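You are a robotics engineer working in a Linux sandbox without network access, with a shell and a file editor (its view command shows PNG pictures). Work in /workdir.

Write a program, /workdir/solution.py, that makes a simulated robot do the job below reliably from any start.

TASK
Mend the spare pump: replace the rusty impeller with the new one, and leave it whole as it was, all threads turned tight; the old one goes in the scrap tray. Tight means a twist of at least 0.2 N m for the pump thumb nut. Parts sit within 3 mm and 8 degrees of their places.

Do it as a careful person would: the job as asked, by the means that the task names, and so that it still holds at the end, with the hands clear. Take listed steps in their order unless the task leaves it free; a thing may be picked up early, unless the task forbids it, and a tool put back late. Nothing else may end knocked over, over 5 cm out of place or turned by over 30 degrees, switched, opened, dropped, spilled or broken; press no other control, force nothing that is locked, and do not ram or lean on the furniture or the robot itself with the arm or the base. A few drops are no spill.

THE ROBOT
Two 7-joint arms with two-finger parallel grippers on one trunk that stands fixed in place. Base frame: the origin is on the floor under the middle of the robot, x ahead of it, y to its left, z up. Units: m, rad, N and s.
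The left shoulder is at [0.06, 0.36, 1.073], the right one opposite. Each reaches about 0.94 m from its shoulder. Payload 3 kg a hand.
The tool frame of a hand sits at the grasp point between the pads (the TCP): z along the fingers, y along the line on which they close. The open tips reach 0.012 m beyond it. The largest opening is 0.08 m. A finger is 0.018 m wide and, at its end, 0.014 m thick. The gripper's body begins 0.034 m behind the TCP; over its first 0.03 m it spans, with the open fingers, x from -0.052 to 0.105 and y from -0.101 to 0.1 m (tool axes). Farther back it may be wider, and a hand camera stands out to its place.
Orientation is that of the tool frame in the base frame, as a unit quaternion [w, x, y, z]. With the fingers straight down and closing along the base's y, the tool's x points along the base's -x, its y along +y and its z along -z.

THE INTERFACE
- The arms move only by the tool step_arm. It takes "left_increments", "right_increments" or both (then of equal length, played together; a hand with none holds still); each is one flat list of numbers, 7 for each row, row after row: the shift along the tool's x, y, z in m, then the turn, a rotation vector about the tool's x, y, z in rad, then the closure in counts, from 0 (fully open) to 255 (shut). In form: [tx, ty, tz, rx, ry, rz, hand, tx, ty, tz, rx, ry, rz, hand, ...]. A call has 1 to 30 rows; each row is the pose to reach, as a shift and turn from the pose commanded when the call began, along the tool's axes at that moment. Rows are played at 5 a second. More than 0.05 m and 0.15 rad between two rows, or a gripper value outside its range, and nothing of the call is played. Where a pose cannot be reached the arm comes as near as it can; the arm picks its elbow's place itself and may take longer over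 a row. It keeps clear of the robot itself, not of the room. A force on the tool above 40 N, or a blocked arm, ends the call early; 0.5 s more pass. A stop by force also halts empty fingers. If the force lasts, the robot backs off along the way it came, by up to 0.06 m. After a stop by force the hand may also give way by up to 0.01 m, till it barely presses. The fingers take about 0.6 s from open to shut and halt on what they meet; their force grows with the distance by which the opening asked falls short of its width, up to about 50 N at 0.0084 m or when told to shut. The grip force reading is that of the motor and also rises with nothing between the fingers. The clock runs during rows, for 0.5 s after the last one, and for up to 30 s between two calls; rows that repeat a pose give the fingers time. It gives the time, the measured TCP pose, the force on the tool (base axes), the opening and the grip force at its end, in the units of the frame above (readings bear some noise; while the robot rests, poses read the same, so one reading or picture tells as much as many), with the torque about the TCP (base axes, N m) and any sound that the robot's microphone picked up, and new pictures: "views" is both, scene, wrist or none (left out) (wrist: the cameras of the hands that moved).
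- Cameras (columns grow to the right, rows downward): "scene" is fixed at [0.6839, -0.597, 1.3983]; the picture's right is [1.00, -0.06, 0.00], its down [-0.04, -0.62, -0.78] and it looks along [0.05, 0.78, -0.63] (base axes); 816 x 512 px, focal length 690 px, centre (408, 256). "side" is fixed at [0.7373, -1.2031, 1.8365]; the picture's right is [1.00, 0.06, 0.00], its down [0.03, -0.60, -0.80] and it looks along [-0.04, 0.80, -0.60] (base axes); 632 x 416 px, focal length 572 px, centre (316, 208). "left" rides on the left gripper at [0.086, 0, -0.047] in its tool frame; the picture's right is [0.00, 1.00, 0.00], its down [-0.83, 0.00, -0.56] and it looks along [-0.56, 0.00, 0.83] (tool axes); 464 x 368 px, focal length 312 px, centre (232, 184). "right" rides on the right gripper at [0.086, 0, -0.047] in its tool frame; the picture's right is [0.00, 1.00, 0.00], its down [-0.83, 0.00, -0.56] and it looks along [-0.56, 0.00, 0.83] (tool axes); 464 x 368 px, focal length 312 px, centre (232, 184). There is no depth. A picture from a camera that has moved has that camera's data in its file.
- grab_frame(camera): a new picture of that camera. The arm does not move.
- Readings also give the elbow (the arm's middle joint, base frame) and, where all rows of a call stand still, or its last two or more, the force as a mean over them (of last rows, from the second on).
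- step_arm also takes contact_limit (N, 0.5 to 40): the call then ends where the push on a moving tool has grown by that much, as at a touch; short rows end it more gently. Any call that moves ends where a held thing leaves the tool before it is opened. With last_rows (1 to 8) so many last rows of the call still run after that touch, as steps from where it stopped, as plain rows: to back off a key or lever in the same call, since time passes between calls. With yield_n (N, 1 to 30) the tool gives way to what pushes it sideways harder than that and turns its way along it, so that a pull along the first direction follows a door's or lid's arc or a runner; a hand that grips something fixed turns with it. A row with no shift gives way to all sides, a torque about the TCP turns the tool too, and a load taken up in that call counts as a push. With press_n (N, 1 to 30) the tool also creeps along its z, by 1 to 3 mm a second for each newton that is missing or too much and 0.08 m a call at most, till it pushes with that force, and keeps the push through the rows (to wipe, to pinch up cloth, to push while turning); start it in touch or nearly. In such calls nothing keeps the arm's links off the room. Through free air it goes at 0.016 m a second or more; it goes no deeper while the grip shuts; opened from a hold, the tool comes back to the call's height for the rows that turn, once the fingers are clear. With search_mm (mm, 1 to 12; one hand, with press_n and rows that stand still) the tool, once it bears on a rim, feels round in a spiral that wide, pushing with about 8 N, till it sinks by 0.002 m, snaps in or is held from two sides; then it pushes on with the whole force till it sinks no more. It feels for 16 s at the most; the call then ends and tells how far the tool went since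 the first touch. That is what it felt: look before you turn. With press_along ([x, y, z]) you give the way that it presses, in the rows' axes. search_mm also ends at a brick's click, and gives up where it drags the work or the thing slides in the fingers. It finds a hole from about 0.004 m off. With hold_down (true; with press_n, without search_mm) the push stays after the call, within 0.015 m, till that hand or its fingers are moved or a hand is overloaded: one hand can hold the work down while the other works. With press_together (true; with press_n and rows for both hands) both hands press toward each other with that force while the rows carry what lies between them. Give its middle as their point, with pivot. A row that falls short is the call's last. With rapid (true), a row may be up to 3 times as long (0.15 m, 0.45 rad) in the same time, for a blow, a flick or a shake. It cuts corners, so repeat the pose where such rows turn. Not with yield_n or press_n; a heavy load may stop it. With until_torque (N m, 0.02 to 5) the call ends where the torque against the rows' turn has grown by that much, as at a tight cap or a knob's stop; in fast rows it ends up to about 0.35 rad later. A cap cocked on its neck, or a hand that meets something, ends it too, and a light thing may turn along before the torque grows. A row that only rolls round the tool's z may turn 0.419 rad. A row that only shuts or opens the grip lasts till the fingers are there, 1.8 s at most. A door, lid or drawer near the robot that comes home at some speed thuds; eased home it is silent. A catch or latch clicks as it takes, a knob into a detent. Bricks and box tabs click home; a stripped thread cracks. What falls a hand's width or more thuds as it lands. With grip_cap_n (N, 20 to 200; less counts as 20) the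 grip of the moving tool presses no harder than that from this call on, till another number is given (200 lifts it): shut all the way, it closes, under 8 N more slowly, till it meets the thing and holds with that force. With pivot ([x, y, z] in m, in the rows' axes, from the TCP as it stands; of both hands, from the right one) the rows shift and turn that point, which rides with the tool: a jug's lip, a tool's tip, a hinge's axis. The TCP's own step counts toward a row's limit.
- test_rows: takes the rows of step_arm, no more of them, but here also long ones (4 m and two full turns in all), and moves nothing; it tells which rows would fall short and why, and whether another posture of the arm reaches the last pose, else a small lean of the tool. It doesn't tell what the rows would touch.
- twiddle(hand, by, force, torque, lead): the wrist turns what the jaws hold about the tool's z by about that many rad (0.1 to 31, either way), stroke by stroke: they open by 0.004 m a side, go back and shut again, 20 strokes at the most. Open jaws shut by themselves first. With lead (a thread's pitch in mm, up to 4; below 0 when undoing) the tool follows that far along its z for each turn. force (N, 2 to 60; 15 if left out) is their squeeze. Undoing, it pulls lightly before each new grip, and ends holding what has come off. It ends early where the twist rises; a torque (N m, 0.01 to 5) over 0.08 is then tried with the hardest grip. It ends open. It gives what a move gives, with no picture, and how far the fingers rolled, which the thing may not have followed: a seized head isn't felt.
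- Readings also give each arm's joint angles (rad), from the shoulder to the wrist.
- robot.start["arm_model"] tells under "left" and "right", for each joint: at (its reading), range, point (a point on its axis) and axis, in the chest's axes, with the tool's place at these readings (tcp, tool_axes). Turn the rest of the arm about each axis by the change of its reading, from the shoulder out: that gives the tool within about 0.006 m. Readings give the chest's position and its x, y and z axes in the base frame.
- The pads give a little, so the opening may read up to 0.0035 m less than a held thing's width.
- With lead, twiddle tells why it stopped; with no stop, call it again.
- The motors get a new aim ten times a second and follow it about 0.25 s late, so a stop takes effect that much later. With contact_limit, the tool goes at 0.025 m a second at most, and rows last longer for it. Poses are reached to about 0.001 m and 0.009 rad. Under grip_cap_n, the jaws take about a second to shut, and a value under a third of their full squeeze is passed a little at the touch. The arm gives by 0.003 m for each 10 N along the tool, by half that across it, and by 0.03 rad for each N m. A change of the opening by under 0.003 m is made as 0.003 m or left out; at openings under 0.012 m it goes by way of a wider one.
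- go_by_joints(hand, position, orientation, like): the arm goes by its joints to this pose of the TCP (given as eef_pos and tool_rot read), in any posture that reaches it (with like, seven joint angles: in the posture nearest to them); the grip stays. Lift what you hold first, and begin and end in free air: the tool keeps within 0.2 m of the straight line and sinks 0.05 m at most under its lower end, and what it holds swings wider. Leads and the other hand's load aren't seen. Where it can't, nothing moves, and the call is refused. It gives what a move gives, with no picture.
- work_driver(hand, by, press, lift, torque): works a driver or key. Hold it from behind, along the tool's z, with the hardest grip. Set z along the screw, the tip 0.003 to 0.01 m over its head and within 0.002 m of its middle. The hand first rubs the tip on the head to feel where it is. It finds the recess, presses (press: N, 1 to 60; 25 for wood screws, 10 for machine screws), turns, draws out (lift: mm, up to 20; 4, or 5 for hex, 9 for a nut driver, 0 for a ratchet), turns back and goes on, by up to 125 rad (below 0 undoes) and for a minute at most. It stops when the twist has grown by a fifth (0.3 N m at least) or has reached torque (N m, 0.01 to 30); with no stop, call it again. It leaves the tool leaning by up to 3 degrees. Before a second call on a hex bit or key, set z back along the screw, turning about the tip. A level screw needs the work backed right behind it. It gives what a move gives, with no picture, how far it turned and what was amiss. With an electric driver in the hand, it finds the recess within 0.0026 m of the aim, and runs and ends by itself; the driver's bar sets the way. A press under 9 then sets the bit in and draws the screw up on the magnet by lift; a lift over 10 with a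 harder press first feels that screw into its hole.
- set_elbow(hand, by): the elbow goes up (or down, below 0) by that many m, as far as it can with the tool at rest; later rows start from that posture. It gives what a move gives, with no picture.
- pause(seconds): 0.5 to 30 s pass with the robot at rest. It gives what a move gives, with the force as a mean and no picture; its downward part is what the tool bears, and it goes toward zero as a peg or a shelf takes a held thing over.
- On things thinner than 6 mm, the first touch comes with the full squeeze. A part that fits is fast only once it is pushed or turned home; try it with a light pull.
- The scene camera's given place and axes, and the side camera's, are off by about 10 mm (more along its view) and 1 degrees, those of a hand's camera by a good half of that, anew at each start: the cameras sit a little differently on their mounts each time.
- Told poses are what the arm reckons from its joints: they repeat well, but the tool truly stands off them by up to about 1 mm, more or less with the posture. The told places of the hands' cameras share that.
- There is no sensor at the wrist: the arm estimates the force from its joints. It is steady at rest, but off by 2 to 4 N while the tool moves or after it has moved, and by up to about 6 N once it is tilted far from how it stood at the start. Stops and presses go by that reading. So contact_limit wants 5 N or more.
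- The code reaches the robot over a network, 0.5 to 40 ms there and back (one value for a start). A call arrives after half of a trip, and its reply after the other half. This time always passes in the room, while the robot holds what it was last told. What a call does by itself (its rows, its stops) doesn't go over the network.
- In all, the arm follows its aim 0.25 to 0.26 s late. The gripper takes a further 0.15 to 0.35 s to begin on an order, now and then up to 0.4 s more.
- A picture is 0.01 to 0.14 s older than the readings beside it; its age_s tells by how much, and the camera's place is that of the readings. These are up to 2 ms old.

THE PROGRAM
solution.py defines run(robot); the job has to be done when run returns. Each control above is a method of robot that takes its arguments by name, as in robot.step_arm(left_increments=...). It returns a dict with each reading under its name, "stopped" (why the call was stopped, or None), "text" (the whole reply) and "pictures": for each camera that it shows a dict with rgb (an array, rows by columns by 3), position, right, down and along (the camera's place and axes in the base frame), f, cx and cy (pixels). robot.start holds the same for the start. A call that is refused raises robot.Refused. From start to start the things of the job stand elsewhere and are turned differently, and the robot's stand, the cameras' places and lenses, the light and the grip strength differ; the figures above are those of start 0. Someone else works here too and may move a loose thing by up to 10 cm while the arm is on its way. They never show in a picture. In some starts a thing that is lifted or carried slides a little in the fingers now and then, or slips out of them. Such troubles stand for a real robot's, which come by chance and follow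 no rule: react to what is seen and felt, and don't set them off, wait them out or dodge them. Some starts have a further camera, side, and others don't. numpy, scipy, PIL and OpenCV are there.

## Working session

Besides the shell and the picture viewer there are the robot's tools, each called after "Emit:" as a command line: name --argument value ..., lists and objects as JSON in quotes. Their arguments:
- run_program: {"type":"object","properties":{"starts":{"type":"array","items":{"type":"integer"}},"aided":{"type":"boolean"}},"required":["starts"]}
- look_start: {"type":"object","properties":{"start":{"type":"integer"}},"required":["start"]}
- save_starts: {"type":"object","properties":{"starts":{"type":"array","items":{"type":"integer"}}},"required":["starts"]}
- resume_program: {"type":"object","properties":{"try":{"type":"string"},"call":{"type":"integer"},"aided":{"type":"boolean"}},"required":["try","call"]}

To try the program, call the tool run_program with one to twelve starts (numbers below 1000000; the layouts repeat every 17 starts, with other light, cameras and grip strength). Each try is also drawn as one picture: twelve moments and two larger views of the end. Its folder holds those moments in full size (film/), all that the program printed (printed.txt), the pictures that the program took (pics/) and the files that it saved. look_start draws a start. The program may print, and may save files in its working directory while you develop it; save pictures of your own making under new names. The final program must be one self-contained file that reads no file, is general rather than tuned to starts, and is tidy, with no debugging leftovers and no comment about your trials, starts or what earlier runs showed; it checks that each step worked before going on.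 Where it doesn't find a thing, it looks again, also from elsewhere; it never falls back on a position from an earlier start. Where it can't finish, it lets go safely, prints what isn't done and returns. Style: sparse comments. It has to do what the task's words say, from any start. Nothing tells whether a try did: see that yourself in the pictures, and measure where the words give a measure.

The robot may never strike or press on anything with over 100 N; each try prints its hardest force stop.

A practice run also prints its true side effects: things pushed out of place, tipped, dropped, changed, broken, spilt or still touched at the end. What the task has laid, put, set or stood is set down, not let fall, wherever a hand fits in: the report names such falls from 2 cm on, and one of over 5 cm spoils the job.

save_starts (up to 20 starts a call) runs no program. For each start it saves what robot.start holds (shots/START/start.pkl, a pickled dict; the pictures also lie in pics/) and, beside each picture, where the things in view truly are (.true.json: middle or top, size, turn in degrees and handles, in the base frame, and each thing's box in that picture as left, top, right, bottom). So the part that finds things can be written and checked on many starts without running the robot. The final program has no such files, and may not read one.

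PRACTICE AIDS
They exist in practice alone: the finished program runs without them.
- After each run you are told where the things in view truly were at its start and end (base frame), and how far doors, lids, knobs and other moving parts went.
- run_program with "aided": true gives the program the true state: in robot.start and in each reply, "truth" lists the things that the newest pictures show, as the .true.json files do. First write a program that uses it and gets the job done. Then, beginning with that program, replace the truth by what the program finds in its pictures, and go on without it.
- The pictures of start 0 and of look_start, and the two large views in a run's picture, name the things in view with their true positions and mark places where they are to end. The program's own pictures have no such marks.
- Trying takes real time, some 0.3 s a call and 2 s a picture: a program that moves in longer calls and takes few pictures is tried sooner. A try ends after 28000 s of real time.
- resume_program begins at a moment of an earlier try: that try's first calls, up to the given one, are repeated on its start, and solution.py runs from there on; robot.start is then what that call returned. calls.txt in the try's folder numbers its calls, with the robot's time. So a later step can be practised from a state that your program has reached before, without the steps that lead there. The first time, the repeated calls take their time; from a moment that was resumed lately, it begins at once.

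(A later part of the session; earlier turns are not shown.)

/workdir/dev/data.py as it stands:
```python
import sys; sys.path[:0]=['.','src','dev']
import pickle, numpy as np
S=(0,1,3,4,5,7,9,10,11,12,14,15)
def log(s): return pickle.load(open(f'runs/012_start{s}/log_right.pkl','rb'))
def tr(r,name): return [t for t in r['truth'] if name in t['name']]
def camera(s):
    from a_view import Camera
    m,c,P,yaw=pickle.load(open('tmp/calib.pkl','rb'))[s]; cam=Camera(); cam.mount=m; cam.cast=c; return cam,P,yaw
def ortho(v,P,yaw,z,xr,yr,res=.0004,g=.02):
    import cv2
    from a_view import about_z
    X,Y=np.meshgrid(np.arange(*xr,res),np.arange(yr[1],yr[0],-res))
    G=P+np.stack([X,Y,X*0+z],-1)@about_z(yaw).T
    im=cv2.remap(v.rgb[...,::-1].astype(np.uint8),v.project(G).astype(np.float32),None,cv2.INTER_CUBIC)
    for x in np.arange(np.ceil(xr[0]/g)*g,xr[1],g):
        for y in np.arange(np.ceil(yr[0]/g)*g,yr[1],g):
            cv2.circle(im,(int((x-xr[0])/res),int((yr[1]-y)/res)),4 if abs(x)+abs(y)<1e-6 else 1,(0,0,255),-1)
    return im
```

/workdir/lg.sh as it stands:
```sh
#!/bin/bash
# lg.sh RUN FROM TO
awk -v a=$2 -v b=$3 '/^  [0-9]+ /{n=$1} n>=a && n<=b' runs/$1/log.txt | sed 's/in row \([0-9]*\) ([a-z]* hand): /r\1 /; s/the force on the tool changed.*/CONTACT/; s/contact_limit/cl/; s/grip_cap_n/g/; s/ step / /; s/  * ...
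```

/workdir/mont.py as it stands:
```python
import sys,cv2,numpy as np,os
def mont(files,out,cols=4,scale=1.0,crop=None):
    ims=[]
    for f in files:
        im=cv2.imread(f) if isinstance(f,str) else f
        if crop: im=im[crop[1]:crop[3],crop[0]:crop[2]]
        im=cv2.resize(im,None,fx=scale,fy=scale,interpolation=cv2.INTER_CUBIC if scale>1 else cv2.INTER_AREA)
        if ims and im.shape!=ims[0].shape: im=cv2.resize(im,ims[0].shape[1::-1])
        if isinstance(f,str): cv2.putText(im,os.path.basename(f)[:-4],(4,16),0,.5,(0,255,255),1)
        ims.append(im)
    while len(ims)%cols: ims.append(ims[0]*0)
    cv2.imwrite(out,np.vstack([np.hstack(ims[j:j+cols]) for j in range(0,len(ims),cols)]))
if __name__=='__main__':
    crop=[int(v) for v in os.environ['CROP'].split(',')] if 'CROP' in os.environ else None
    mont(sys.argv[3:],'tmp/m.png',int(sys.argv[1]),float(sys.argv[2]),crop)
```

```bash
cd /workdir && cat src/e_job.py
```

```text
Hold = namedtuple("Hold", "place axes width")


class Job:
    def __init__(self, robot):
        self.robot = robot
        self.arms = [Arm(robot, "right"), Arm(robot, "left")]
        self.fixed = {name: Camera() for name in ("scene", "side") if name in robot.start["pictures"]}
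        self.nuts = [Part(f"thumb nut {k + 1}", NUT, stud) for k, stud in enumerate(STUDS)]
        self.cover = Part("cover", COVER)
        self.rusty = Part("rusty impeller", RUSTY)
        self.new = Part("new impeller", NEW, fitted=False)
        self.bench = Bench([*self.nuts, self.cover, self.rusty, self.new])
        self.held = self.hold = self.cover_spot = None

    # Moving

    def travel(self, goal, opening=None):
        arm = self.arm
        opening = arm.opening if opening is None else opening
        points = np.vstack([HAND_BODY, finger_points(arm.width), finger_points(opening)])
        if self.held:
            points = np.vstack([points, self.load()])
        way = self.bench.way(arm.pose, goal, points, self.held)
        pace = (0.02, 0.14) if self.held else (0.035, 0.3)
        rows = []
        for leg in ([arm.pose, way[0]], way, [way[-1], goal]):
            if leg is way or leg[0].place[2] != leg[-1].place[2]:
                rows += along(leg, *pace) + [leg[-1]]
        stopped = arm.play([(pose, opening) for pose in rows], rapid=not self.held)
        self.check_grip()
        if stopped:
            raise Trouble(f"the {arm.name} arm was stopped on its way")
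        arm.trim()

    def rise(self, by, step=0.008):
        self.arm.move(raised(self.arm.pose, by), step)
        self.check_grip()

    def withdraw(self, arm):
        above = arm.nearest(Pose(at(arm.place, arm.rest.place[2] - 0.12), arm.pose.yaw, 0.0))
        if arm.place[2] < above.place[2]:
            arm.move(raised(arm.pose, 0.03), 0.02)
            arm.move(above, 0.04)
        arm.move(arm.rest, 0.045, 0.3, rapid=True)

    def use(self, arm):
        if arm is not self.arm:
            self.withdraw(self.arm)
            self.arm = arm
        if arm.pump:
            self.bench.set_pump(*arm.pump)

    def look_from(self, place, yaw=None):
        """Take a picture with the hand as near to this place as it reaches."""
        arm = self.arm
        pose = Pose(place, arm.bearing(place) if yaw is None else yaw, arm.pose.lean if self.held else 0.0)
        for _ in range(2):
            pose = arm.nearest(pose)
            pose = self.bench.way(pose, pose, np.vstack([HAND_BODY, finger_points(0.08)]), self.held)[-1]
        self.travel(pose, None if self.held else 0.08)
        return arm.look()

    def come_near(self, place):
        if not self.held and not self.arm.reaches(Pose(at(place, self.bench.origin[2] + 0.16), self.arm.bearing(place), 0.15)):
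            self.use(min(self.arms, key=lambda a: abs(apart(a.shoulder, place) - 0.5)))

    def fixed_views(self):
        return [View(self.robot.grab_frame(camera=name)["pictures"][name], camera) for name, camera in self.fixed.items()]

    # Finding

    def survey(self):
        for arm in self.arms:
            self.withdraw(arm)
        self.find_pump()
        for arm in sorted(self.arms, key=lambda a: -apart(a.shoulder, self.bench.origin)):
            self.use(arm)
            self.measure_pump()
        views = [self.look_from(self.bench.spot([x, -0.12, 0.36]), self.facing()) for x in (0.15, -0.15)]
        for view in views:
            self.bench.chart(view)
        self.find_tray(views)
        self.find(self.new, views)
        self.cover_spot = self.choose_spot(self.cover, COVER.grip, 0.0)[0], 0.075

    def facing(self):
        bearing = self.arm.bearing(self.bench.origin)
        return bearing + np.clip(wrap(self.bench.yaw + PI / 2 - bearing), -1.4, 1.4)

    def find_pump(self):
        middle = np.array([0.65, 0.0, USUAL_BENCH_HEIGHT])
        yaws = np.radians(np.arange(-180, 180, 7.5))
        guesses = sorted((best_of(*scan(view, PUMP_MARKS, middle, 0.45, 0.006, yaws)) for view in self.fixed_views()), key=lambda g: -g[1])
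        guesses += [(middle + [0, y, 0], 0, -PI / 2) for y in (0, -0.25, 0.25)]
        for place, _, yaw in guesses:
            self.bench.set_pump(place, yaw)
            self.use(max(self.arms, key=lambda a: apart(a.shoulder, place)))
            view = self.look_from(self.bench.spot([0, -0.06, 0.34]), self.facing())
            place, score, yaw = best_of(*scan(view, PUMP_MARKS, place, 0.25, 0.004, np.radians(np.arange(-180, 180, 3))))
            if score > 0.55 and match_pump(view, place, yaw):
                self.bench.set_pump(place, yaw)
                self.bench.find_leaflet(view)
                return
        raise Trouble("the pump was not found")

    def measure_pump(self):
        """Look at the pump from all round and touch it, to learn how this hand's camera sits."""
        arm, bench = self.arm, self.bench
        bearing = arm.bearing(bench.origin)
        sightings = []
        for turn, ahead, aside, height in ((0, -0.05, 0, 0.3), (1.3, 0, 0.04, 0.2), (0, -0.02, -0.05, 0.18), (0, -0.02, 0.05, 0.17),
                                           (-1.3, -0.01, 0, 0.16), (-2.6, 0, 0, 0.18)):
            yaw = bearing + arm.side * turn
            view = self.look_from(bench.origin + about_z(yaw) @ [ahead, aside * arm.side, height], yaw)
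            matches = match_pump(view, bench.origin, bench.yaw)
            if matches:
                sightings.append((view, matches))
                bench.set_pump(*calibrate(sightings, bench.origin, bench.yaw))
        if len(sightings) < 4:
            raise Trouble("the closed pump could not be made out")
        inlet = bench.spot([0, 0, COVER.seat + 0.04 + 0.012])
        lean = next((lean for lean in LEANS if arm.reaches(Pose(inlet, bearing, lean))), None)
        if lean is not None:
            touch = Pose(inlet + (0.007 * lean * UP - 0.005 * np.sign(lean) * heading(bearing)), bearing, lean)
            self.travel(raised(touch, 0.02), 0.02)
            above = arm.lower(touch, 0.02)
            self.rise(0.03, 0.02)
            if abs(above) > 0.018:
                raise Trouble("the pump's inlet was not felt")
            bench.set_pump(*calibrate(sightings, bench.origin + above * UP, bench.yaw))
        arm.pump = bench.origin, bench.yaw
        for view, _ in sightings:
            bench.chart(view)

    def search_views(self, near, glimpse):
        """Hand views of where a thing was, of where the fixed cameras see it, then of the whole bench."""
        def view_of(place, height, turn=0.0):
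            self.come_near(place)
            return self.look_from(at(place, self.bench.origin[2] + height), self.arm.bearing(place) + turn)

        if near is not None:
            for height, turn in ((0.2, 0.0), (0.26, 1.4), (0.26, -1.4)):
                yield view_of(near, height, turn)
        self.travel(self.arm.rest._replace(lean=self.arm.pose.lean))
        for place in [glimpse(view) for view in self.fixed_views()]:
            if place is not None:
                yield view_of(place, 0.2)
        for x in (0.0, 0.18, 0.36, -0.18, -0.36):
            for y, turn in ((-0.12, 0.0), (0.04, -1.4 * self.arm.side)):
                yield view_of(self.bench.spot([x, y, 0]), 0.26, turn)

    def tray_in(self, view, middle, span):
        place, score, yaw = best_of(*scan(view, TRAY_MARKS, at(middle, self.bench.origin[2]), span, 0.006, np.radians(np.arange(0, 180, 10))))
        place, score, yaw = best_of(*scan(view, TRAY_MARKS, place, 0.012, 0.002, yaw + np.radians(np.r_[-9:10:3, 81:100:3])))
        return (place, yaw) if score > 0.55 else (None, None)

    def find_tray(self, views):
        bench = self.bench
        for view in chain(views, self.search_views(bench.tray and bench.tray[0], lambda v: self.tray_in(v, bench.origin, 0.55)[0])):
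            tray = self.tray_in(view, bench.origin, 0.55)
            if tray[0] is not None:
                bench.tray = tray
                return
        raise Trouble("the scrap tray was not found")

    def glimpses(self, view, part):
        """Places on the bench where the picture has the part's colours, the likeliest first."""
        bench = self.bench
        places, scores, _ = scan(view, part.shape.marks, bench.origin, 0.5, 0.003)
        x, y, _ = bench.local(places).T
        likely = (scores > 0.35) & (abs(x) < WORK_SPAN) & (y < bench.leaflet + 0.3 * (abs(x) > 0.28))
        places, scores = places[likely], scores[likely]
        rays = places + 0.01 * UP - view.place
        rays /= np.linalg.norm(rays, axis=1, keepdims=True)
        for middle, radius in bench.decoys(part):
            scores[np.linalg.norm(np.cross(rays, middle - view.place), axis=1) < radius] = 0
        if part.place is not None:
            scores -= np.linalg.norm((places - part.place)[:, :2], axis=1).clip(0, 0.15)
        return peaks(places, scores, 0.025, 3)

    def see(self, view, part):
        """Whether the picture shows the part upright on the bench; notes where."""
        for place in self.glimpses(view, part):
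            found = fit_upright(view, part.shape, place)
            if found.quality > (0.7 if part.shape is NUT else 0.45):
                part.note(found)
                return True
        return False

    def circle(self, part, place):
        """Look at a place from four sides, and fit the part there whichever way up it lies."""
        self.come_near(place)
        arm, bench, shape = self.arm, self.bench, part.shape
        yaws = arm.bearing(place) + arm.side * np.array([1.4, 0, -1.4, -2.8])
        over = at(place, bench.origin[2] + 0.112 + shape.tiers[-1][1])
        views = [self.look_from(over - 0.035 * heading(yaw), yaw) for yaw in sorted(yaws, reverse=bool(arm.pose.yaw > yaws.mean()))]
        fits = [fit_any_way_up(views, shape, middle) for middle in bench.lumps(views, part, place)]
        return best_fit([Fit(None, None, 0.0)] + [f for f in fits if all(np.linalg.norm(f.place + shape.core[1] * f.axes[:, 2] - middle) > 0.7 * radius
                                                                         for middle, radius in bench.decoys(part))])

    def find(self, part, views=()):
        if any(self.see(view, part) for view in views):
            return
        if part.place is not None:
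            part.place = at(part.middle, self.bench.origin[2])
        for _ in range(2):
            views = self.search_views(part.place, lambda v: next(iter(self.glimpses(v, part)), None))
            tried = []
            for place in chain([part.place], (place for view in views for place in self.glimpses(view, part))):
                while place is not None and len(tried) < 12 and all(apart(place, other) > 0.03 for other in tried):
                    tried.append(place)
                    found = self.circle(part, place)
                    if found.quality > part.shape.sure:
                        return part.note(found)
                    place = found.place if found.quality > 0.65 * part.shape.sure else None
        raise Trouble(f"the {part.name} was not found")

    def is_there(self, view, part):
        edges = part.shape.hull if part.askew else part.shape.edges
        found = fit([view], edges, part.place, part.axes, (0.002, 0.002, 0.0005, 0, 0, 0.05 if part.shape.period else 0))
        return found.quality > 0.22 and apart(found.place, part.place) < 0.003

    # Holding

    def grip(self, part, width):
        """Shut the fingers on the part and note how it lies between them."""
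        arm = self.arm
        arm.fingers(0.0, grip_cap_n=200)
        if abs(arm.width - width) > 0.0035:
            arm.fingers(max(arm.width, width) + 0.012)
            return False
        self.take_hold(part)
        return True

    def take_hold(self, part):
        arm = self.arm
        axes = arm.axes.T @ part.axes
        if abs(axes[1, 2]) < 0.7:
            axes = Rot.from_rotvec(np.cross(axes[:, 2], axes[:, 2] * [1, 0, 1])).as_matrix() @ axes
        self.held, self.hold = part, Hold(arm.axes.T @ (part.place - arm.place) * [1, 0, 1], axes, arm.width)
        part.fitted = False

    def load(self):
        return self.hold.place + self.held.shape.bulk @ self.hold.axes.T

    def check_grip(self):
        part, arm = self.held, self.arm
        if part:
            part.place, part.axes = arm.place + arm.axes @ self.hold.place, arm.axes @ self.hold.axes
            if arm.width < self.hold.width - 0.005 or "left the tool" in (arm.reply["stopped"] or ""):
                arm.play([(None, 0.0)] * 5)
                if abs(arm.width - self.hold.width) < 0.005:
                    raise Misfit(f"the {part.name} has shifted in the fingers")
                self.held = None
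                arm.fingers(self.hold.width + 0.012)
                raise Lost(f"the {part.name} slipped from the fingers")

    def check_hold(self):
        """Look whether the held part has slid in the fingers."""
        part, arm = self.held, self.arm
        self.check_grip()
        view, edges = arm.look(), part.shape.edges
        frame = about_z(arm.pose.yaw)
        spin = 0.1 if part.shape.period else 0
        still = fit([view], edges, part.place, part.axes, (0.0003, 0.0005, 0.0003, 0, 0.01, spin / 10), (4, 2), frame)
        slid = best_fit(fit([view], edges, part.place + frame @ [x, 0, z], part.axes, (0.003, 0.0005, 0.003, 0, 0.1, spin), (12, 6, 3, 2), frame)
                        for x, z in ((0, 0), (0.004, 0), (-0.004, 0), (0, -0.004), (0, -0.008)))
        moved = np.linalg.norm(slid.place - part.place) > 0.0025 or Rot.from_matrix(slid.axes @ part.axes.T).magnitude() > 0.07
        if moved and slid.quality > max(0.3, still.quality + 0.1):
            part.place, part.axes = slid.place, slid.axes
            self.take_hold(part)
        return view

    def release(self):
        self.check_grip()
        part, self.held = self.held, None
        if part.askew:
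            self.arm.play([(None, self.hold.width + 0.005)] * 8)
        self.arm.fingers(self.hold.width + 0.012)
        self.rise(0.05, 0.015)

    def pose_for(self, place, yaw, lean):
        """The hand's pose that puts the held part at this place."""
        return Pose(place - tool_axes(yaw, lean) @ self.hold.place, yaw, lean)

    def level_lean(self):
        """The hand's lean at which the held part is upright."""
        axis = self.hold.axes[:, 2]
        return np.arctan2(-axis[0], -axis[2]) if abs(axis[1]) < 0.7 else 0.0

    def plan_grasp(self, part, onward=None, arms=None):
        """The easiest arm, pose and width to take the part, counting the effort of what is to follow."""
        options = []
        for arm, lean, lift in product(arms or self.arms, STEEP_LEANS if part.askew else LEANS, (0.0, 0.006) if part.shape is NUT else (0.0,)):
            poses, skew, widths = part.grasp(YAWS, lean, lift)
            efforts = self.bench.effort(arm, poses, part, None if part.fitted else widths.max()) + 4 * skew + 50 * lift
            efforts[(skew > 0.2) | (widths > 0.07)] = np.inf
< truncated lines 302-331 >
...rm.move(raised(pose, 0.035), 0.01)
            arm.trim()
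            if arm.lower(pose, 0) < 0.003 and (askew or self.is_there(arm.look(), part)) and self.grip(part, width):
                high = part.foot - self.bench.origin[2]
                self.rise(max(0.015, (STUD_TOP + 0.005 - high) * (high > 0.02)), 0.005)
                if askew:
                    raise Misfit(f"the {part.name} has to be stood upright first")
                return
            self.rise(0.05, 0.015)
            self.find(part, [arm.look()] * flat)
        raise Trouble(f"the {part.name} could not be picked up")

    def choose_spot(self, part, height, lean):
        arm, bench = self.arm, self.bench
        places, lack = bench.free_spots(part, self.cover_spot if self.cover.fitted and part is not self.cover else None)
        costs = 60 * lack + sum(k * np.linalg.norm((places - to)[:, :2], axis=1) for k, to in ((1.5, bench.spot(part.home)), (2.5, part.place)))
        grips = places + height * UP
        costs[~arm.reaches(Pose(grips, arm.bearing(grips), lean * (abs(lean) < 0.35)), 0.015)] = np.inf
        best = np.inf, None, None
        for k in np.argsort(costs):
            if costs[k] >= best[0]:
                break
            efforts = bench.effort(arm, Pose(grips[k], YAWS, lean), part, self.hold.width if self.held else part.shape.width)
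            efforts += costs[k] + 0.25 * bool(self.held) * abs(YAWS - arm.pose.yaw)
            if efforts.min() < best[0]:
                best = efforts.min(), places[k], YAWS[efforts.argmin()]
        if best[1] is None:
            raise Trouble(f"there is no room on the bench for the {part.name}")
        return best[1:]

    def landing(self):
        """The hand's height and lean that put the held part on the bench as nearly upright as the hand allows."""
        for lean in np.linspace(np.clip(self.level_lean(), -1.0, 0.8), 0, 80):
            down = -tool_axes(0.0, lean)[2]
            height = max((self.load() @ down).max(), (finger_points(0.0) @ down).max())
            if height > (HAND_BODY @ down).max() + 0.001:
                break
        return height, lean

    def set_down(self, pose):
        if self.arm.pose.place[2] > pose.place[2] + 0.03:
            self.arm.move(raised(pose, 0.025), 0.01)
            self.check_grip()
        above = self.arm.lower(pose, 0.008)
        self.check_grip()
        if above > 0.011:
            self.rise(0.03)
            return False
        self.release()
        return True

    def put_aside(self):
        part = self.held
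        for _ in range(5):
            hold, (height, lean) = self.hold, self.landing()
            spot, yaw = self.choose_spot(part, height, lean)
            pose = Pose(spot + height * UP, yaw, lean)
            self.travel(raised(pose, 0.022))
            if not part.askew:
                self.check_hold()
            if self.hold is hold:
                if self.set_down(pose):
                    return self.find(part, [self.arm.look()] * (not part.askew))
                self.bench.taken.append((spot, 0.03))
        raise Trouble(f"the {part.name} could not be set down")

    def fetch(self, part, onward):
        if not part.fitted:
            self.pick_up(part, onward)
        elif part.shape is NUT:
            self.unscrew(part)
        else:
            self.lift_out(part, onward)

    def deliver(self, part, action=None, onward=None):
        """Do something with the part, or just stand it on the bench, fetching it again if it slips or will not fit."""
        aside = False
        for _ in range(16):
            try:
                if not self.held:
                    aside = False
                    self.fetch(part, onward)
                if action and not aside:
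                    return action()
                self.put_aside()
            except Misfit:
                aside = True
            except Lost:
                self.find(part)
            if not (action or self.held or part.askew or part.foot > self.bench.origin[2] + 0.004):
                return
        raise Trouble(f"the {part.name} could not be put in its place")

    # The pump

    def lift_out(self, part, onward=None):
        arm = self.plan_grasp(part, onward)[0]
        self.use(arm)
        for _ in range(3):
            _, pose, width = self.plan_grasp(part, onward, [arm])
            self.travel(raised(pose, 0.035), width + 0.012)
            if arm.lower(pose, 0) < 0.003 and self.grip(part, width):
                return self.rise(STUD_TOP - part.shape.seat + 0.005, 0.004)
            self.rise(0.05, 0.015)
        raise Trouble(f"the {part.name} could not be gripped")

    def insert(self, place, yaw, free):
        """Lower the held part from `free` above this place on to it, feeling for the fit."""
        arm = self.arm
        self.travel(raised(self.pose_for(place, yaw, self.level_lean()), free + 0.012))
        turn = yaw_of(self.held.axes)
        self.check_hold()
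        if self.held.shape.period:
            yaw -= wrap(yaw_of(self.held.axes) - turn)
        pose = self.pose_for(place, yaw, self.level_lean())
        arm.move(raised(pose, free + 0.004), 0.004)
        self.check_grip()
        arm.trim()
        above = arm.lower(pose, 0.004)
        for _ in range(2):
            self.check_grip()
            if above > 0.0035:
                arm.play([(None, 0.0)] * 2, press_n=6, search_mm=4, press_along=[float(v) for v in -arm.ordered[1][2]])
                above = arm.place[2] - pose.place[2]
        self.check_grip()
        if above > 0.0035:
            self.rise(free + 0.01 - above, 0.003)
            raise Misfit(f"the {self.held.name} does not go on")

    def is_seated(self, part):
        """Look whether the part sits in its place; if not, note where it is."""
        home = self.bench.spot(part.home)
        for height, turn in ((0.05, None), (0.07, 0.8), (0.07, -0.8)):
            over = home + (part.shape.grip + height) * UP
            view = self.arm.look() if turn is None else self.look_from(over, self.arm.bearing(home) + turn)
            place, axes, quality = fit_upright(view, part.shape, home, 0.005)
            turned = wrap(yaw_of(axes) - self.bench.yaw, NEW.period) if part is self.new else 0
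            if quality > 0.25 and np.linalg.norm(place - home) < 0.0022 and abs(turned) < 0.1:
                return True
        return False

    def seat_effort(self, part):
        def effort(arm, lean):
            return self.bench.effort(arm, Pose(self.bench.spot(part.home) + part.shape.grip * UP, YAWS, lean), part).min()

        return effort

    def seat(self):
        part, bench = self.held, self.bench
        home = bench.spot(part.home)
        self.check_hold()
        turns = wrap(bench.yaw - yaw_of(part.axes)) + part.shape.period * np.arange(-6, 7)
        yaws = self.arm.measured().yaw + turns
        efforts = bench.effort(self.arm, Pose(home + part.shape.grip * UP, yaws, self.level_lean()), part)
        if part is self.cover:
            efforts += 2.0 * (np.arange(-6, 7) % 3 != 0)
        if not np.isfinite(efforts.min()):
            raise Misfit(f"this hand cannot bring the {part.name} to the pump")
        self.insert(home, yaws[efforts.argmin()], 0.021 if part is self.new else STUD_TOP - COVER.seat)
        self.release()
        part.fitted = True
        bench.set_pump(bench.origin, bench.yaw)
        if not self.is_seated(part):
            part.fitted = False
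            self.find(part)
            raise Misfit(f"the {part.name} does not sit right")

    def tray_effort(self, arm, lean):
        return self.bench.effort(arm, Pose(self.bench.tray[0] + (0.004 + RUSTY.grip) * UP, YAWS, lean), self.rusty).min()

    def scrap(self):
        arm, bench = self.arm, self.bench
        for _ in range(6):
            floor, lean = bench.tray[0] + 0.004 * UP, self.level_lean()
            efforts = bench.effort(arm, Pose(floor + RUSTY.grip * UP, YAWS, lean), self.rusty) + 0.25 * abs(YAWS - arm.pose.yaw)
            if not np.isfinite(efforts.min()):
                raise Misfit("this hand cannot bring the rusty impeller to the tray")
            pose = self.pose_for(floor, YAWS[efforts.argmin()], lean)
            self.travel(raised(pose, 0.05))
            self.find_tray([self.check_hold()])
            if apart(bench.tray[0], floor) < 0.008 and apart(arm.pose.place, pose.place) < 0.001 and self.set_down(pose):
                break
        if self.held or not self.is_scrapped():
            raise Misfit("the rusty impeller is not in the tray")

    def is_scrapped(self):
        bench = self.bench
        view = self.look_from(bench.tray[0] + 0.16 * UP)
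        self.find_tray([view])
        place, score, _ = best_of(*scan(view, RUSTY.marks, bench.tray[0] + 0.004 * UP, 0.03, 0.002))
        if score > 0.4:
            self.rusty.place = place
        else:
            self.find(self.rusty, [view])
        return apart(self.rusty.middle, bench.tray[0]) < 0.045 and self.rusty.foot < bench.origin[2] + 0.01

    def scrap_rusty(self):
        try:
            self.deliver(self.rusty, self.scrap, self.tray_effort)
        except Trouble:
            if self.held or self.rusty.fitted or not self.is_scrapped():
                raise

    def stroke_room(self, arm, nut, lean):
        """The effort of turning this nut, and the widest span of yaws that the hand has for it."""
        pose = Pose(self.bench.spot(nut.home) + (NUT.grip + 0.006 * abs(lean)) * UP, YAWS, lean)
        spans, count = ndimage.label(arm.reaches(pose) & (self.bench.room(pose, nut) > 0.007))
        if not count:
            return np.inf, 0, 0
        yaws = YAWS[spans == 1 + np.bincount(spans)[1:].argmax()]
        if len(yaws) < 6:
            return np.inf, 0, 0
        return 2 / (yaws[-1] - yaws[0]) + 3 * abs(lean), yaws[0], yaws[-1]

    def regrip(self, pose, **options):
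        """Open, swing to this pose and shut on the nut again."""
        arm, opening = self.arm, NUT.width + 0.012
        swing = [(p, opening) for p in along([arm.pose, pose], 0.01, 0.41)]
        stopped = arm.play([(None, opening)] + swing + [(None, 0.0)], rapid=True, **options)
        if stopped or abs(arm.width - NUT.width) > 0.003:
            raise Trouble("the fingers lost the nut on its stud")

    def unscrew(self, nut):
        arm, lean = min(((a, lean) for a in self.arms for lean in LEANS), key=lambda o: self.stroke_room(o[0], nut, o[1])[0] + 0.2 * (o[0] is not self.arm))
        self.use(arm)
        effort, low, high = self.stroke_room(arm, nut, lean)
        if not np.isfinite(effort):
            raise Trouble(f"no hand can turn {nut.name}")
        grip = NUT.grip + 0.006 * abs(lean)
        seat = self.bench.spot(nut.home)
        self.travel(Pose(seat + (grip + 0.03) * UP, low, lean), NUT.width + 0.012)
        if arm.lower(Pose(seat + grip * UP, low, lean), 0) > 0.003:
            raise Trouble(f"the fingers do not get round {nut.name}")
        turned = 0.0
        while turned < 10:
            self.regrip(Pose(seat + (grip + min(turned * PITCH, THREAD)) * UP, low, lean), grip_cap_n=200)
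            turned += (high - low) / (2 * PI)
            arm.move(raised(arm.pose, (high - low) / (2 * PI) * PITCH)._replace(yaw=high), turn=0.41, rapid=True)
            if turned * PITCH > THREAD - 0.0005:
                pose, before = arm.pose, arm.place[2]
                arm.move(raised(pose, 0.004), 0.002)
                if arm.place[2] > before + 0.0027:
                    nut.place = arm.place - grip * UP
                    self.take_hold(nut)
                    self.rise(0.014, 0.003)
                    return
                arm.move(pose)
        raise Trouble(f"{nut.name} does not come off")

    def screw_on(self):
        nut, arm = self.held, self.arm
        self.check_hold()
        effort, low, high = self.stroke_room(arm, nut, self.level_lean())
        if not np.isfinite(effort):
            raise Misfit(f"this hand cannot turn {nut.name}")
        seat = self.bench.spot(nut.home)
        self.insert(seat + THREAD * UP, min(max(arm.pose.yaw, low + 0.7), high), STUD_TOP - NUT.seat - THREAD)
        lean = self.level_lean()
        self.held, nut.fitted = None, True
        nut.place, nut.axes = seat, np.eye(3)
        grip = NUT.grip + 0.006 * abs(lean)
        turned = (arm.pose.yaw - low) / (2 * PI)
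        arm.move(raised(arm.pose, -0.0007 - turned * PITCH)._replace(yaw=low), turn=0.3, rapid=True)
        firm = 0
        while firm < 2:
            if turned > 10:
                raise Trouble(f"{nut.name} does not get tight")
            left = THREAD / PITCH - 0.4 - turned
            last = left < 0.1
            sweep = high - low if last else min(high - low, 2 * PI * left)
            start = Pose(seat + (grip + max(THREAD - turned * PITCH, 0)) * UP, low + sweep, lean)
            self.regrip(start, grip_cap_n=40 if last else 200)
            end = Pose(seat + (grip + max(THREAD - (turned + sweep / (2 * PI)) * PITCH, 0)) * UP, low, lean)
            stopped = arm.move(end, turn=0.12, until_torque=0.33) if last else arm.move(end, turn=0.41, rapid=True)
            swept = start.yaw - arm.pose.yaw
            turned += swept / (2 * PI)
            firm = firm + 1 if stopped and "torque" in stopped and (swept < 0.6 or not firm) else 0
        arm.fingers(NUT.width + 0.012)
        self.rise(0.04, 0.015)
        if not self.is_seated(nut):
            raise Trouble(f"{nut.name} is tight but not down on the cover")

    # The whole job

    def steps(self):
        deliver = self.deliver
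        return ([("look the bench over", self.survey)]
                + [(f"take off {nut.name}", partial(deliver, nut)) for nut in self.nuts]
                + [("take off the cover", partial(deliver, self.cover)),
                   ("scrap the rusty impeller", self.scrap_rusty),
                   ("fit the new impeller", partial(deliver, self.new, self.seat, self.seat_effort(self.new))),
                   ("fit the cover", partial(deliver, self.cover, self.seat, self.seat_effort(self.cover)))]
                + [(f"tighten {nut.name}", partial(deliver, nut, self.screw_on, lambda arm, lean, nut=nut: self.stroke_room(arm, nut, lean)[0]))
                   for nut in self.nuts[::-1]])

    def let_go(self):
        arm = self.arm
        if self.held:
            with suppress(Trouble):
                self.put_aside()
        if self.held:
            arm.lower(arm.pose._replace(place=at(arm.pose.place, self.bench.origin[2] + 0.014)), 0)
        if arm.opening == 0:
            arm.fingers(arm.width + 0.012)
        self.withdraw(arm)


def run(robot):
    job = Job(robot)
    steps = job.steps()
    try:
        while steps:
            steps[0][1]()
            print("Done:", steps.pop(0)[0])
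    except (Trouble, robot.Refused) as why:
        print(f"Stopped: {why}. Not done:", "; ".join(name for name, _ in steps))
    job.let_go()
```

```bash
cd /workdir && sed -n 296,340p src/e_job.py; cat exp/recover.py; cat src/z_dev.py
```

```text
        """The easiest arm, pose and width to take the part, counting the effort of what is to follow."""
        options = []
        for arm, lean, lift in product(arms or self.arms, STEEP_LEANS if part.askew else LEANS, (0.0, 0.006) if part.shape is NUT else (0.0,)):
            poses, skew, widths = part.grasp(YAWS, lean, lift)
            efforts = self.bench.effort(arm, poses, part, None if part.fitted else widths.max()) + 4 * skew + 50 * lift
            efforts[(skew > 0.2) | (widths > 0.07)] = np.inf
            if part.askew:
                axis = part.axes[:, 2] @ tool_axes(YAWS, lean)
                level = np.arctan2(-axis[:, 0], -axis[:, 2])
                efforts += np.where(abs(axis[:, 1]) < 0.7, 0.5 * abs(level) + 3 * abs(level - np.clip(level, -0.85, 0.61)), 10)
            elif onward and np.isfinite(efforts.min()):
                efforts += min(onward(arm, lean), 50)
            if part.shape is COVER:
                efforts += 0.3 * abs(wrap(YAWS - yaw_of(part.axes) - PI / 2))
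            k = efforts.argmin()
            options.append((efforts[k] + 0.3 * (arm is not self.arm), arm, Pose(poses.place[k], YAWS[k], lean), widths[k]))
        effort, *grasp = min(options, key=lambda option: option[0])
        if not np.isfinite(effort):
            raise Trouble(f"no hand can get at the {part.name}")
        return grasp

    def pick_up(self, part, onward=None):
        for _ in range(10):
            arm, pose, width = self.plan_grasp(part, onward)
            self.use(arm)
            expected, askew = part.place, part.askew
            self.travel(raised(pose, 0.05), width + 0.012)
            view = arm.look()
            flat = tilt_of(part.axes) < 0.07 and part.place[2] < self.bench.origin[2] + 0.003
            if not (flat and self.see(view, part) or self.is_there(view, part)):
                self.find(part)
                continue
            if np.linalg.norm(part.place - expected) > 0.003:
                continue
            pose = pose._replace(place=pose.place + part.place - expected)
            arm.move(raised(pose, 0.035), 0.01)
            arm.trim()
            if arm.lower(pose, 0) < 0.003 and (askew or self.is_there(arm.look(), part)) and self.grip(part, width):
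                high = part.foot - self.bench.origin[2]
                self.rise(max(0.015, (STUD_TOP + 0.005 - high) * (high > 0.02)), 0.005)
                if askew:
                    raise Misfit(f"the {part.name} has to be stood upright first")
                return
            self.rise(0.05, 0.015)
            self.find(part, [arm.look()] * flat)

def _EXPERIMENT(job, k):
    spy, bench = job.robot, job.bench
    if k == 1: job.rng = np.random.default_rng(int(bench.origin[0] * 1e7)); job.gone = []
    if k == 1 and _REACH:
        rng, arm, out = job.rng, job.arm, []
        job.look_from(bench.spot([0, -0.1, 0.2]))
        for _ in range(60):
            p = bench.spot([rng.uniform(-.25, .25), rng.uniform(-.2, .1), 0.016])
            pose = Pose(p, arm.bearing(p) + arm.side * rng.uniform(-3.5, 1.95), rng.choice([-1, -.85, -.85, -.5, .61, .75]))
            o, f = arm.ordered; rows = []
            for q in along([arm.pose, pose], 0.1, 0.4): rows += [*f.T @ (q.place - o), *Rot.from_matrix(f.T @ tool_axes(q.yaw, q.lean)).as_rotvec(), 0]
            try: t = spy.r.test_rows(**{arm.name + "_increments": [float(x) for x in rows]})["text"]
            except spy.Refused as e: t = "REF " + str(e)
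            out.append((arm.name, tuple(pose), len(rows) // 7, t))
        _pk.dump(out, open("reach.pkl", "wb"))
    if k not in (1, 2, 3, 4, 5, 6): return
    rng = job.rng
    part = bench.parts[k - 1]; key = ["nut", "nut", "nut", "cover", "rusty", "new"][k - 1]
    for lean, h, d in _PLAN(key, rng):
        try:
            job.fetch(part, None)
            arm = job.arm
            p = at(bench.spot(part.home) + d * heading(bench.yaw + rng.uniform(-PI - 0.2, 0.2)), bench.origin[2] + h)
            if h < 0.03: p = job.choose_spot(part, 0.02, 0.0)[0] + h * UP
            pose = arm.nearest(job.pose_for(p, arm.bearing(p) - arm.side * rng.uniform(1, 2.5), lean))
            pose = bench.way(pose, pose, np.vstack([HAND_BODY, finger_points(0.05), job.load()]), part)[-1]
            job.travel(pose)
            job.held = None
            arm.fingers(part.shape.width + 0.012); spy.pause(seconds=1.0)
        except Lost: print("SLIP", end=" ")
        n0, t0 = spy.n, spy.last["time_s"]; spy.log("#### drop", key)
        job.look_from(at(part.place, bench.origin[2] + 0.33))
        T = [t for t in spy.truth if key in t["name"] and all(np.linalg.norm(np.array(t["centre"]) - q.middle) > 0.007 for q in job.nuts if q is not part and q.place is not None)]
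        t = min(T, key=lambda t: apart(t["centre"], part.place), default=None)
        print(f"\n{n0}", key, t and ((bench.local(np.array(t["centre"])) * 1000).round().astype(int).tolist(), t["tilt"]), end=" ")
        try:
            if t and t["centre"][2] < 0.7: raise Trouble("floor")
            job.find(part)
            if part.askew or part.foot > bench.origin[2] + 0.004: job.deliver(part)
            print("ok", round(spy.last["time_s"] - t0), end=" ")
        except Trouble as e:
            print("FAIL", e, end=" ")
            if key != "nut" or job.held: raise SystemExit
            job.gone.append(part); part.place = None
            return
_deliver = Job.deliver
Job.deliver = lambda self, part, *a: None if part in self.gone else _deliver(self, part, *a)
_REACH = True
def _PLAN(key, rng):
    u = rng.uniform
    if key == "nut": return [(0, 0.05, u(0.02, 0.06)), (-0.75, 0.02, 0.1), (-u(0.2, 0.6), 0.06, u(0.04, 0.07))]
    if key == "cover": return [(0, 0.05, u(0.01, 0.09)) for _ in range(2)]
    return [(0, 0.05, u(0.01, 0.08)) for _ in range(2)]


# ---- development hooks ----
import pickle as _pk, time as _tm, base64 as _b64, zlib as _zl, traceback as _tb
np.set_printoptions(suppress=True, linewidth=250, precision=4)
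_RESUME = None
_STOP = None
_real_run = run


class _Spy:
    def __init__(s, robot):
        s.r, s.start, s.Refused, s.n, s.last, s.job = robot, robot.start, robot.Refused, 0, robot.start, None
        s.f = open("log.txt", "w"); s.truth = robot.start.get("truth") or []; s.cpu = _tm.process_time()
    def log(s, *a): print(*a, file=s.f, flush=True)
    def __getattr__(s, name):
        def call(**k):
            cpu = _tm.process_time() - s.cpu
            r = getattr(s.r, name)(**k); s.n += 1
            s.truth = r.get("truth") or []
            hand = "left" if "left_increments" in k or k.get("hand") == "left" else "right"
            if name == "grab_frame": s.log(f"  {s.n} pic {k['camera']}")
            else:
                rows = np.array(k.pop(hand + "_increments", [0] * 7)).reshape(-1, 7); k.pop("rapid", 0); k.pop("right_increments", 0)
                arm = [a for a in s.job.arms if a.name == hand][0]; p = np.array(r[hand + "_eef_pos"])
                extra = {a: b for a, b in r.items() if not a.startswith(("left", "right", "chest", "time", "text", "stop", "truth", "pictures"))}
                first = r["text"].split("\n")[0]
                s.log(f"  {s.n} t{r['time_s']} {hand[0]} {name[:4]} n{len(rows)}", *[f"{a}={b}" for a, b in k.items() if a != "press_along"], p, "e", ((p - arm.pose.place) * 1000).round(1), f"y{np.degrees(arm.pose.yaw):.0f} l{arm.pose.lean:.2f} F", r[hand + "_ft_force"], "w", r[hand + "_gripper_width"], f"cpu{cpu:.1f}" if cpu > .5 else "", s.near(p), extra or "", (r["stopped"] or "").split(";")[0][8:] or (first if "short" in first else ""))
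                s.last = r
            s.cpu = _tm.process_time()
            return r
        return call
    def origin(s, t):
        c = np.array(t["centre"]); n = t["name"]
        if "cover" in n: return c - about_z(np.radians(t["yaw"])) @ [0, .0107, .02]
        return c - UP * (.0075 if "nut" in n else .018)
    def near(s, p, key=None):
        part = s.job.held
        key = key or (part and part.name.replace("thumb ", "").split()[0])
        c = [t for t in s.truth if key and key in t["name"] and "centre" in t]
        if not c: return ""
        t = min(c, key=lambda t: np.linalg.norm(s.origin(t) - p))
        return f"T{((s.origin(t) - p) * 1000).round(1)} y{t['yaw']} t{t['tilt']}"


def _trace(name):
    f = getattr(Job, name)
    def g(self, *a, **k):
        spy = self.robot; part = next((x for x in a if isinstance(x, Part)), self.held)
        quiet = name in ("see", "is_there", "check_hold", "grip", "circle")
        if not quiet: spy.log(">", name, part.name if part else "")
        before = self.hold
        try: r = f(self, *a, **k)
        except Trouble as e:
            if not hasattr(e, "seen"): e.seen = 1; spy.log("!", name, repr(e)); print("!", spy.n, name, repr(e))
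            raise
        if name == "see": spy.log("= see", part.name, r, part.place, f"y{np.degrees(yaw_of(part.axes)):.1f} t{np.degrees(np.arccos(min(1, part.axes[2, 2]))):.0f}", part.place is not None and spy.near(part.place, part.name.replace("thumb ", "").split()[0]), _Q[-1:])
        elif name == "circle": spy.log("= circle", round(r.quality, 2), r.place, r.quality and f"t{np.degrees(tilt_of(r.axes)):.0f} " + spy.near(r.place + (r.axes[:, 2] - UP) * part.shape.tiers[-1][1] / 2, part.name.replace("thumb ", "").split()[0]))
        elif name == "measure_pump": spy.log("= pump", self.arm.name, self.arm.pump, "mount", self.arm.camera.mount.round(6).tolist(), "cast", self.arm.camera.cast)
        elif name == "check_hold":
            spy.log("= hold", (self.hold[0] * 1000).round(1), f"lean{self.level_lean():.3f}", _Q[-5:], "SLID" if self.hold is not before else "")
            if self.hold is not before: print("slid", spy.n, part.name, ((self.hold[0] - before[0]) * 1000).round(1))
        elif isinstance(r, (bool, np.bool_)):
            spy.log("=", name, r, _Q[-1:])
            if not r: print("no:", spy.n, name, part and part.name)
        return r
    setattr(Job, name, g)


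_Q = []
_fit = fit
def fit(view, edges, place, *a, **k):
    r = _fit(view, edges, place, *a, **k); _Q.append((round(r[2], 2), ((r[0] - place) * 1000).round(1).tolist())); del _Q[:-9]
    return r


for _n in ("find_pump measure_pump find_tray see find grip check_hold pick_up is_there set_down put_aside lift_out insert is_seated seat scrap is_scrapped unscrew screw_on travel circle").split():
    if hasattr(Job, _n) and _n != "travel": _trace(_n)
_init, _steps = Job.__init__, Job.steps


def _state(job):
    return _pk.dumps(dict(
        arms=[{**{k: v for k, v in vars(a).items() if k in ("pump", "opening", "ordered")}, "camera": vars(a.camera), "pose": tuple(a.pose)} for a in job.arms],
        parts=[{k: v for k, v in vars(p).items() if k != "shape"} for p in job.bench.parts],
        bench={k: v for k, v in vars(job.bench).items() if k != "parts"}, arm=job.arms.index(job.arm), spot=job.cover_spot, n=job.robot.n))


def _new_init(self, robot):
    robot.job = self
    if _RESUME: robot.start = {**robot.start, "pictures": {"scene": 0, "side": 0}}
    _init(self, robot)
    if _RESUME:
        d = _pk.loads(_zl.decompress(_b64.b64decode(_RESUME[1])))
        for a, v in zip(self.arms, d["arms"]): vars(a.camera).update(v.pop("camera")); a.pose = Pose(*v.pop("pose")); vars(a).update(v)
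        for p, v in zip(self.bench.parts, d["parts"]): vars(p).update(v)
        vars(self.bench).update(d["bench"]); self.arm = self.arms[d["arm"]]; self.cover_spot = d["spot"]; robot.n = d["n"]


def _new_steps(self):
    def wrapped(k, name, f):
        def g():
            if _STOP is not None and k >= _STOP: raise SystemExit
            if k: self.robot.pause(seconds=0.5)
            self.robot.log("#### step", k, name, "call", self.robot.n); open(f"state{k}.pkl", "wb").write(_state(self))
            if "_EXPERIMENT" in globals(): _EXPERIMENT(self, k)
            f()
        return f"{k}", g
    return [wrapped(k, *s) for k, s in enumerate(_steps(self))][_RESUME[0] if _RESUME else 0:]


Job.__init__, Job.steps = _new_init, _new_steps
_print = print
def print(*a, **k):
    if a and a[0] == "Done:": k["end"] = " "; a = a[1:]
    _print(*a, **k)


def run(robot):
    try: _real_run(_Spy(robot))
    except SystemExit: pass
```

```bash
cd /workdir && cat dev/lib.py; for s in 0 1 2 12; do echo == $s; cat runs/018_start$s/printed.txt | cut -c1-220; ls runs/018_start$s; done
```

```text
import sys; sys.path[:0]=['.','src','dev']
from data import *
from mont import mont
import glob
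np.set_printoptions(suppress=True,linewidth=200,legacy='1.25')
for f in sorted(glob.glob('/workdir/src/[a-y]_*.py')): exec(compile(open(f).read(),f,'exec'))
View.rgb=property(lambda v:v.maps['colour']**2)
def draw(v,E,P,A,k=2,half=None):
    im=cv2.resize(v.rgb[...,::-1].astype(np.uint8),None,fx=k,fy=k,interpolation=cv2.INTER_CUBIC)
    M=match_all(v,E,P,A,2)
    for q,w,u in zip(M[1],M[3],v.project(P+M[0]@A.T)):
        cv2.circle(im,tuple(np.rint((u+.5)*k-.5).clip(-9,9999).astype(int).tolist()),1,(0,0,255),-1)
        if w>.1: cv2.circle(im,tuple(np.rint((q+.5)*k-.5).astype(int).tolist()),1,(0,255,0),-1)
    if half: im=cv2.getRectSubPix(im,(2*half*k,2*half*k),tuple((v.project(P+M[0].mean(0)@A.T)*k).tolist()))
    return im
def offs(v,E,P,A): return [round(float(np.median(np.r_[-misses(v,m,P,A)[m[3]>.3],0])),2) for m in (e.match(v,P,A,2) for e in E)]
import json,re,os
def pic(run,n):
    f=glob.glob(f'runs/{run}/pics/{n:03d}_*.png')[0]; d=json.load(open(f[:-4]+'.json'))
    d['rgb']=cv2.imread(f)[...,::-1]; d['name']=f[:-4].split('_')[-1]; return d
def state(run,k=None):
    fs=sorted(glob.glob(f'runs/{run}/state*.pkl'),key=lambda f:int(re.findall(r'(\d+)\.pkl',f)[0]))
    return pickle.load(open(fs[-1] if k is None else f'runs/{run}/state{k}.pkl','rb'))
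def view(run,n):
    d=pic(run,n); cam=Camera()
    if d['name'] in('left','right'): vars(cam).update(state(run)['arms'][d['name']=='left']['camera'])
    return View(d,cam)
def pics(run):
    "call number -> picture dict with the camera place taken from the TCP"
    L=[l for l in open(f'runs/{run}/log.txt') if re.match(r'\s+\d+ ',l)]
    fs=[f for f in sorted(glob.glob(f'runs/{run}/pics/*.png'),key=lambda f:int(os.path.basename(f).split('_')[0])) if '/000_' not in f]
    fs=fs[len(fs)-sum(' pic ' in l for l in L):]
    out={};k=0;last={}
    for l in L:
        w=l.split()
        if w[1]!='pic': last[w[2]]=np.array(re.search(r'\[(.*?)\]',l).group(1).split(),float); continue
        f=fs[k];k+=1; d=json.load(open(f[:-4]+'.json')); d['file']=f; d['name']=w[2]
        if w[2] in('left','right') and w[2][0] in last: d['position']=last[w[2][0]]-np.array([d[x] for x in('right','down','along')]).T@[0,.0447,.0872]
        out[int(w[0])]=d
    return out
def view(run,n,cam=None):
    d=pics(run)[n]; d['rgb']=cv2.imread(d['file'])[...,::-1]
    if cam is None:
        cam=Camera()
        if d['name'] in('left','right'): vars(cam).update(state(run)['arms'][d['name']=='left']['camera'])
    return View(d,cam)
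def cases(key=None):
    out=[]
    for f in sorted(glob.glob('runs/017_*/cases.pkl')):
        C=pickle.load(open(f,'rb'))
        for i,c in enumerate(C):
            c['run']=run=f.split('/')[1]; c['before']=C[:i]; c['ns']=[n for n in pics(run) if c['calls'][0]<n<=c['calls'][1]]
            if key in(None,c['key']): out.append(c)
    return out
def grid(ims,cols,f='tmp/m.png'):
    ims=ims+[ims[0]*0]*(-len(ims)%cols)
    cv2.imwrite(f,np.vstack([np.hstack(ims[i:i+cols]) for i in range(0,len(ims),cols)]))
def case_bench(c):
    st=state(c['run'],1)
    nuts=[Part(f'n{k}',NUT,s) for k,s in enumerate(STUDS)]; P=dict(cover=Part('c',COVER),rusty=Part('r',RUSTY),new=Part('w',NEW,fitted=False))
    b=Bench(nuts+list(P.values())); vars(b).update(st['bench']); b.set_pump(*st['arms'][c['arm']=='left']['pump']); P['new'].place=st['parts'][5]['place']
    k=len(re.findall('> unscrew',open(f"runs/{c['run']}/log.txt").read().split(f"\n  {c['calls'][0]} t")[0]))
    for n in nuts[:k]: n.place=None
    i=0
    for o in c['before']:
        p=P.get(o['key'])
        if p is None: p=nuts[i]; i+=1
        p.place=np.array(o['truth']['centre'])-UP*p.shape.tiers[-1][1]/2
    return b,P.get(c['key']) or nuts[k-1]
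== 0
0 
72 nut ([32, -59, 14], 0) ! 141 pick_up Trouble('no hand can get at the thumb nut 1')
FAIL no hand can get at the thumb nut 1 1 
167 nut ([-53, -65, 11], 45) ! 177 pick_up Trouble('no hand can get at the thumb nut 2')
FAIL no hand can get at the thumb nut 2 2 
204 nut ([21, 21, 73], 39) ! 220 pick_up Misfit('the thumb nut 3 has to be stood upright first')
ok 40 
244 nut ([-161, -103, 8], 0) ok 10 
264 nut ([32, -59, 14], 0) ! 282 pick_up Trouble('no hand can get at the thumb nut 3')
FAIL no hand can get at the thumb nut 3 3 
290 cover ([-3, -34, 79], 22) ! 466 pick_up Trouble('no hand can get at the cover')
FAIL no hand can get at the cover 
calls.txt
film
film.png
log.txt
pics
printed.txt
reach.pkl
solution.py
state0.pkl
state1.pkl
state2.pkl
state3.pkl
state4.pkl
== 1
0 
72 nut ([133, -51, 6], 180) ! 88 pick_up Misfit('the thumb nut 1 has to be stood upright first')
! 108 pick_up Misfit('the thumb nut 1 has to be stood upright first')
ok 68 
132 nut ([243, -141, 7], 0) ok 10 
152 nut ([173, -101, 6], 180) ! 168 pick_up Misfit('the thumb nut 1 has to be stood upright first')
! 188 pick_up Misfit('the thumb nut 1 has to be stood upright first')
ok 70 1 
241 nut ([-50, -56, 18], 94) ! 251 pick_up Trouble('no hand can get at the thumb nut 2')
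FAIL no hand can get at the thumb nut 2 2 
277 nut ([73, 74, 7], 0) ok 10 ! 287 pick_up Trouble('no hand can get at the thumb nut 3')
Stopped: no hand can get at the thumb nut 3. Not done: 3; 4; 5; 6; 7; 8; 9; 10
calls.txt
film
film.png
log.txt
pics
printed.txt
reach.pkl
solution.py
state0.pkl
state1.pkl
state2.pkl
state3.pkl
== 2
0 
72 nut ([130, -27, 8], 0) ok 10 
92 nut ([264, -15, 7], 180) Traceback (most recent call last):
  File "<frozen runpy>", line 203, in _run_module_as_main
  File "<frozen runpy>", line 88, in _run_code
  File "solution.py", line 1469, in run
    try: _real_run(_Spy(robot))
         ~~~~~~~~~^^^^^^^^^^^^^
  File "solution.py", line 1345, in run
    steps[0][1]()
    ~~~~~~~~~~~^^
  File "solution.py", line 1455, in g
    if "_EXPERIMENT" in globals(): _EXPERIMENT(self, k)
                                   ~~~~~~~~~~~^^^^^^^^^
  File "solution.py", line 1510, in _EXPERIMENT
    if part.askew or part.foot > bench.origin[2] + 0.004: job.deliver(part)
                                                          ~~~~~~~~~~~^^^^^^
  File "solution.py", line 1518, in <lambda>
    Job.deliver = lambda self, part, *a: None if part in self.gone else _deliver(self, part, *a)
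                                                                        ~~~~~~~~^^^^^^^^^^^^^^^^
  File "solution.py", line 1114, in deliver
    self.fetch(part, onward)
    ~~~~~~~~~~^^^^^^^^^^^^^^
  File "solution.py", line 1101, in fetch
    self.pick_up(part, onward)
    ~~~~~~~~~~~~^^^^^^^^^^^^^^
  File "solution.py", line 1402, in g
    try: r = f(self, *a, **k)
             ~^^^^^^^^^^^^^^^
  File "solution.py", line 1042, in pick_up
    self.find(part, [arm.look()] * flat)
                    ~~~~~~~~~~~~~^~~~~~
TypeError: can't multiply sequence by non-int of type 'numpy.bool'
calls.txt
film
film.png
log.txt
pics
printed.txt
reach.pkl
solution.py
state0.pkl
state1.pkl
== 12
0 
72 nut ([16, -68, 8], 3) ok 10 ! 82 pick_up Trouble('no hand can get at the thumb nut 1')
Stopped: no hand can get at the thumb nut 1. Not done: 1; 2; 3; 4; 5; 6; 7; 8; 9; 10
calls.txt
film
film.png
log.txt
pics
printed.txt
reach.pkl
solution.py
state0.pkl
state1.pkl
```

```bash
cd /workdir && ./lg.sh 018_start2 100 170 150 | grep -v ' pic ' | head -60; echo; ./lg.sh 018_start0 80 141 150 | grep -v ' pic ' | grep -v 'n[0-9][0-9]* \[' | head -50
```

```text
 101 t175.0 r n6 [0.8287 -0.2151 0.8671] e [0.6 -0.1 0.1] y172 l0.00 F [0.6, -1.3, -0.3] w 0.0802 
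= circle 0.88 [0.8384 -0.2973 0.7543] t179 T[-0.3 -0.8 0.2] y-178.0 t180
> pick_up thumb nut 1
 103 t180.8 r n13 [0.8379 -0.2979 0.8055] e [-0.3 -0.8 0.1] y-30 l0.61 F [0.7, -2.7, -3.1] w 0.0376 cpu2.6 
= is_there True [(0.68, [-0.5, -0.5, 0.3])]
 105 t181.8 r n2 [0.8386 -0.2965 0.791] e [0.4 0.6 0.6] y-30 l0.61 F [0.3, -3.0, -1.7] w 0.0376 
 106 t185.5 r n12 cl=6 [0.8373 -0.3003 0.777] e [-0.9 -3.2 21.6] y-30 l0.61 F [0.6, -2.6, -2.4] w 0.0376 {'the right forearm leant on something, up to
 107 t186.8 r n4 [0.837 -0.3 0.8268] e [-0.3 0.3 -0.2] y-30 l0.62 F [1.2, -2.3, -3.1] w 0.0376 {'hardest press of base, trunk or arm so far': '43 N'} 

= circle 0.57 [0.7136 -0.0255 0.7461] t2 T[-0.6 0.2 0.4] y-85.0 t0
= circle 0.39 [0.7134 -0.0248 0.7461] t3 T[-0.4 0.2 0.4] y-85.0 t0
= circle 0.28 [0.7669 -0.0985 0.7487] t76 T[-48.7 68.4 3.5] y-85.0 t0
= circle 0.7 [0.7131 -0.0251 0.7455] t2 T[-0.3 0.2 1.] y-85.0 t0
> pick_up thumb nut 1
! pick_up Trouble('no hand can get at the thumb nut 1')
```

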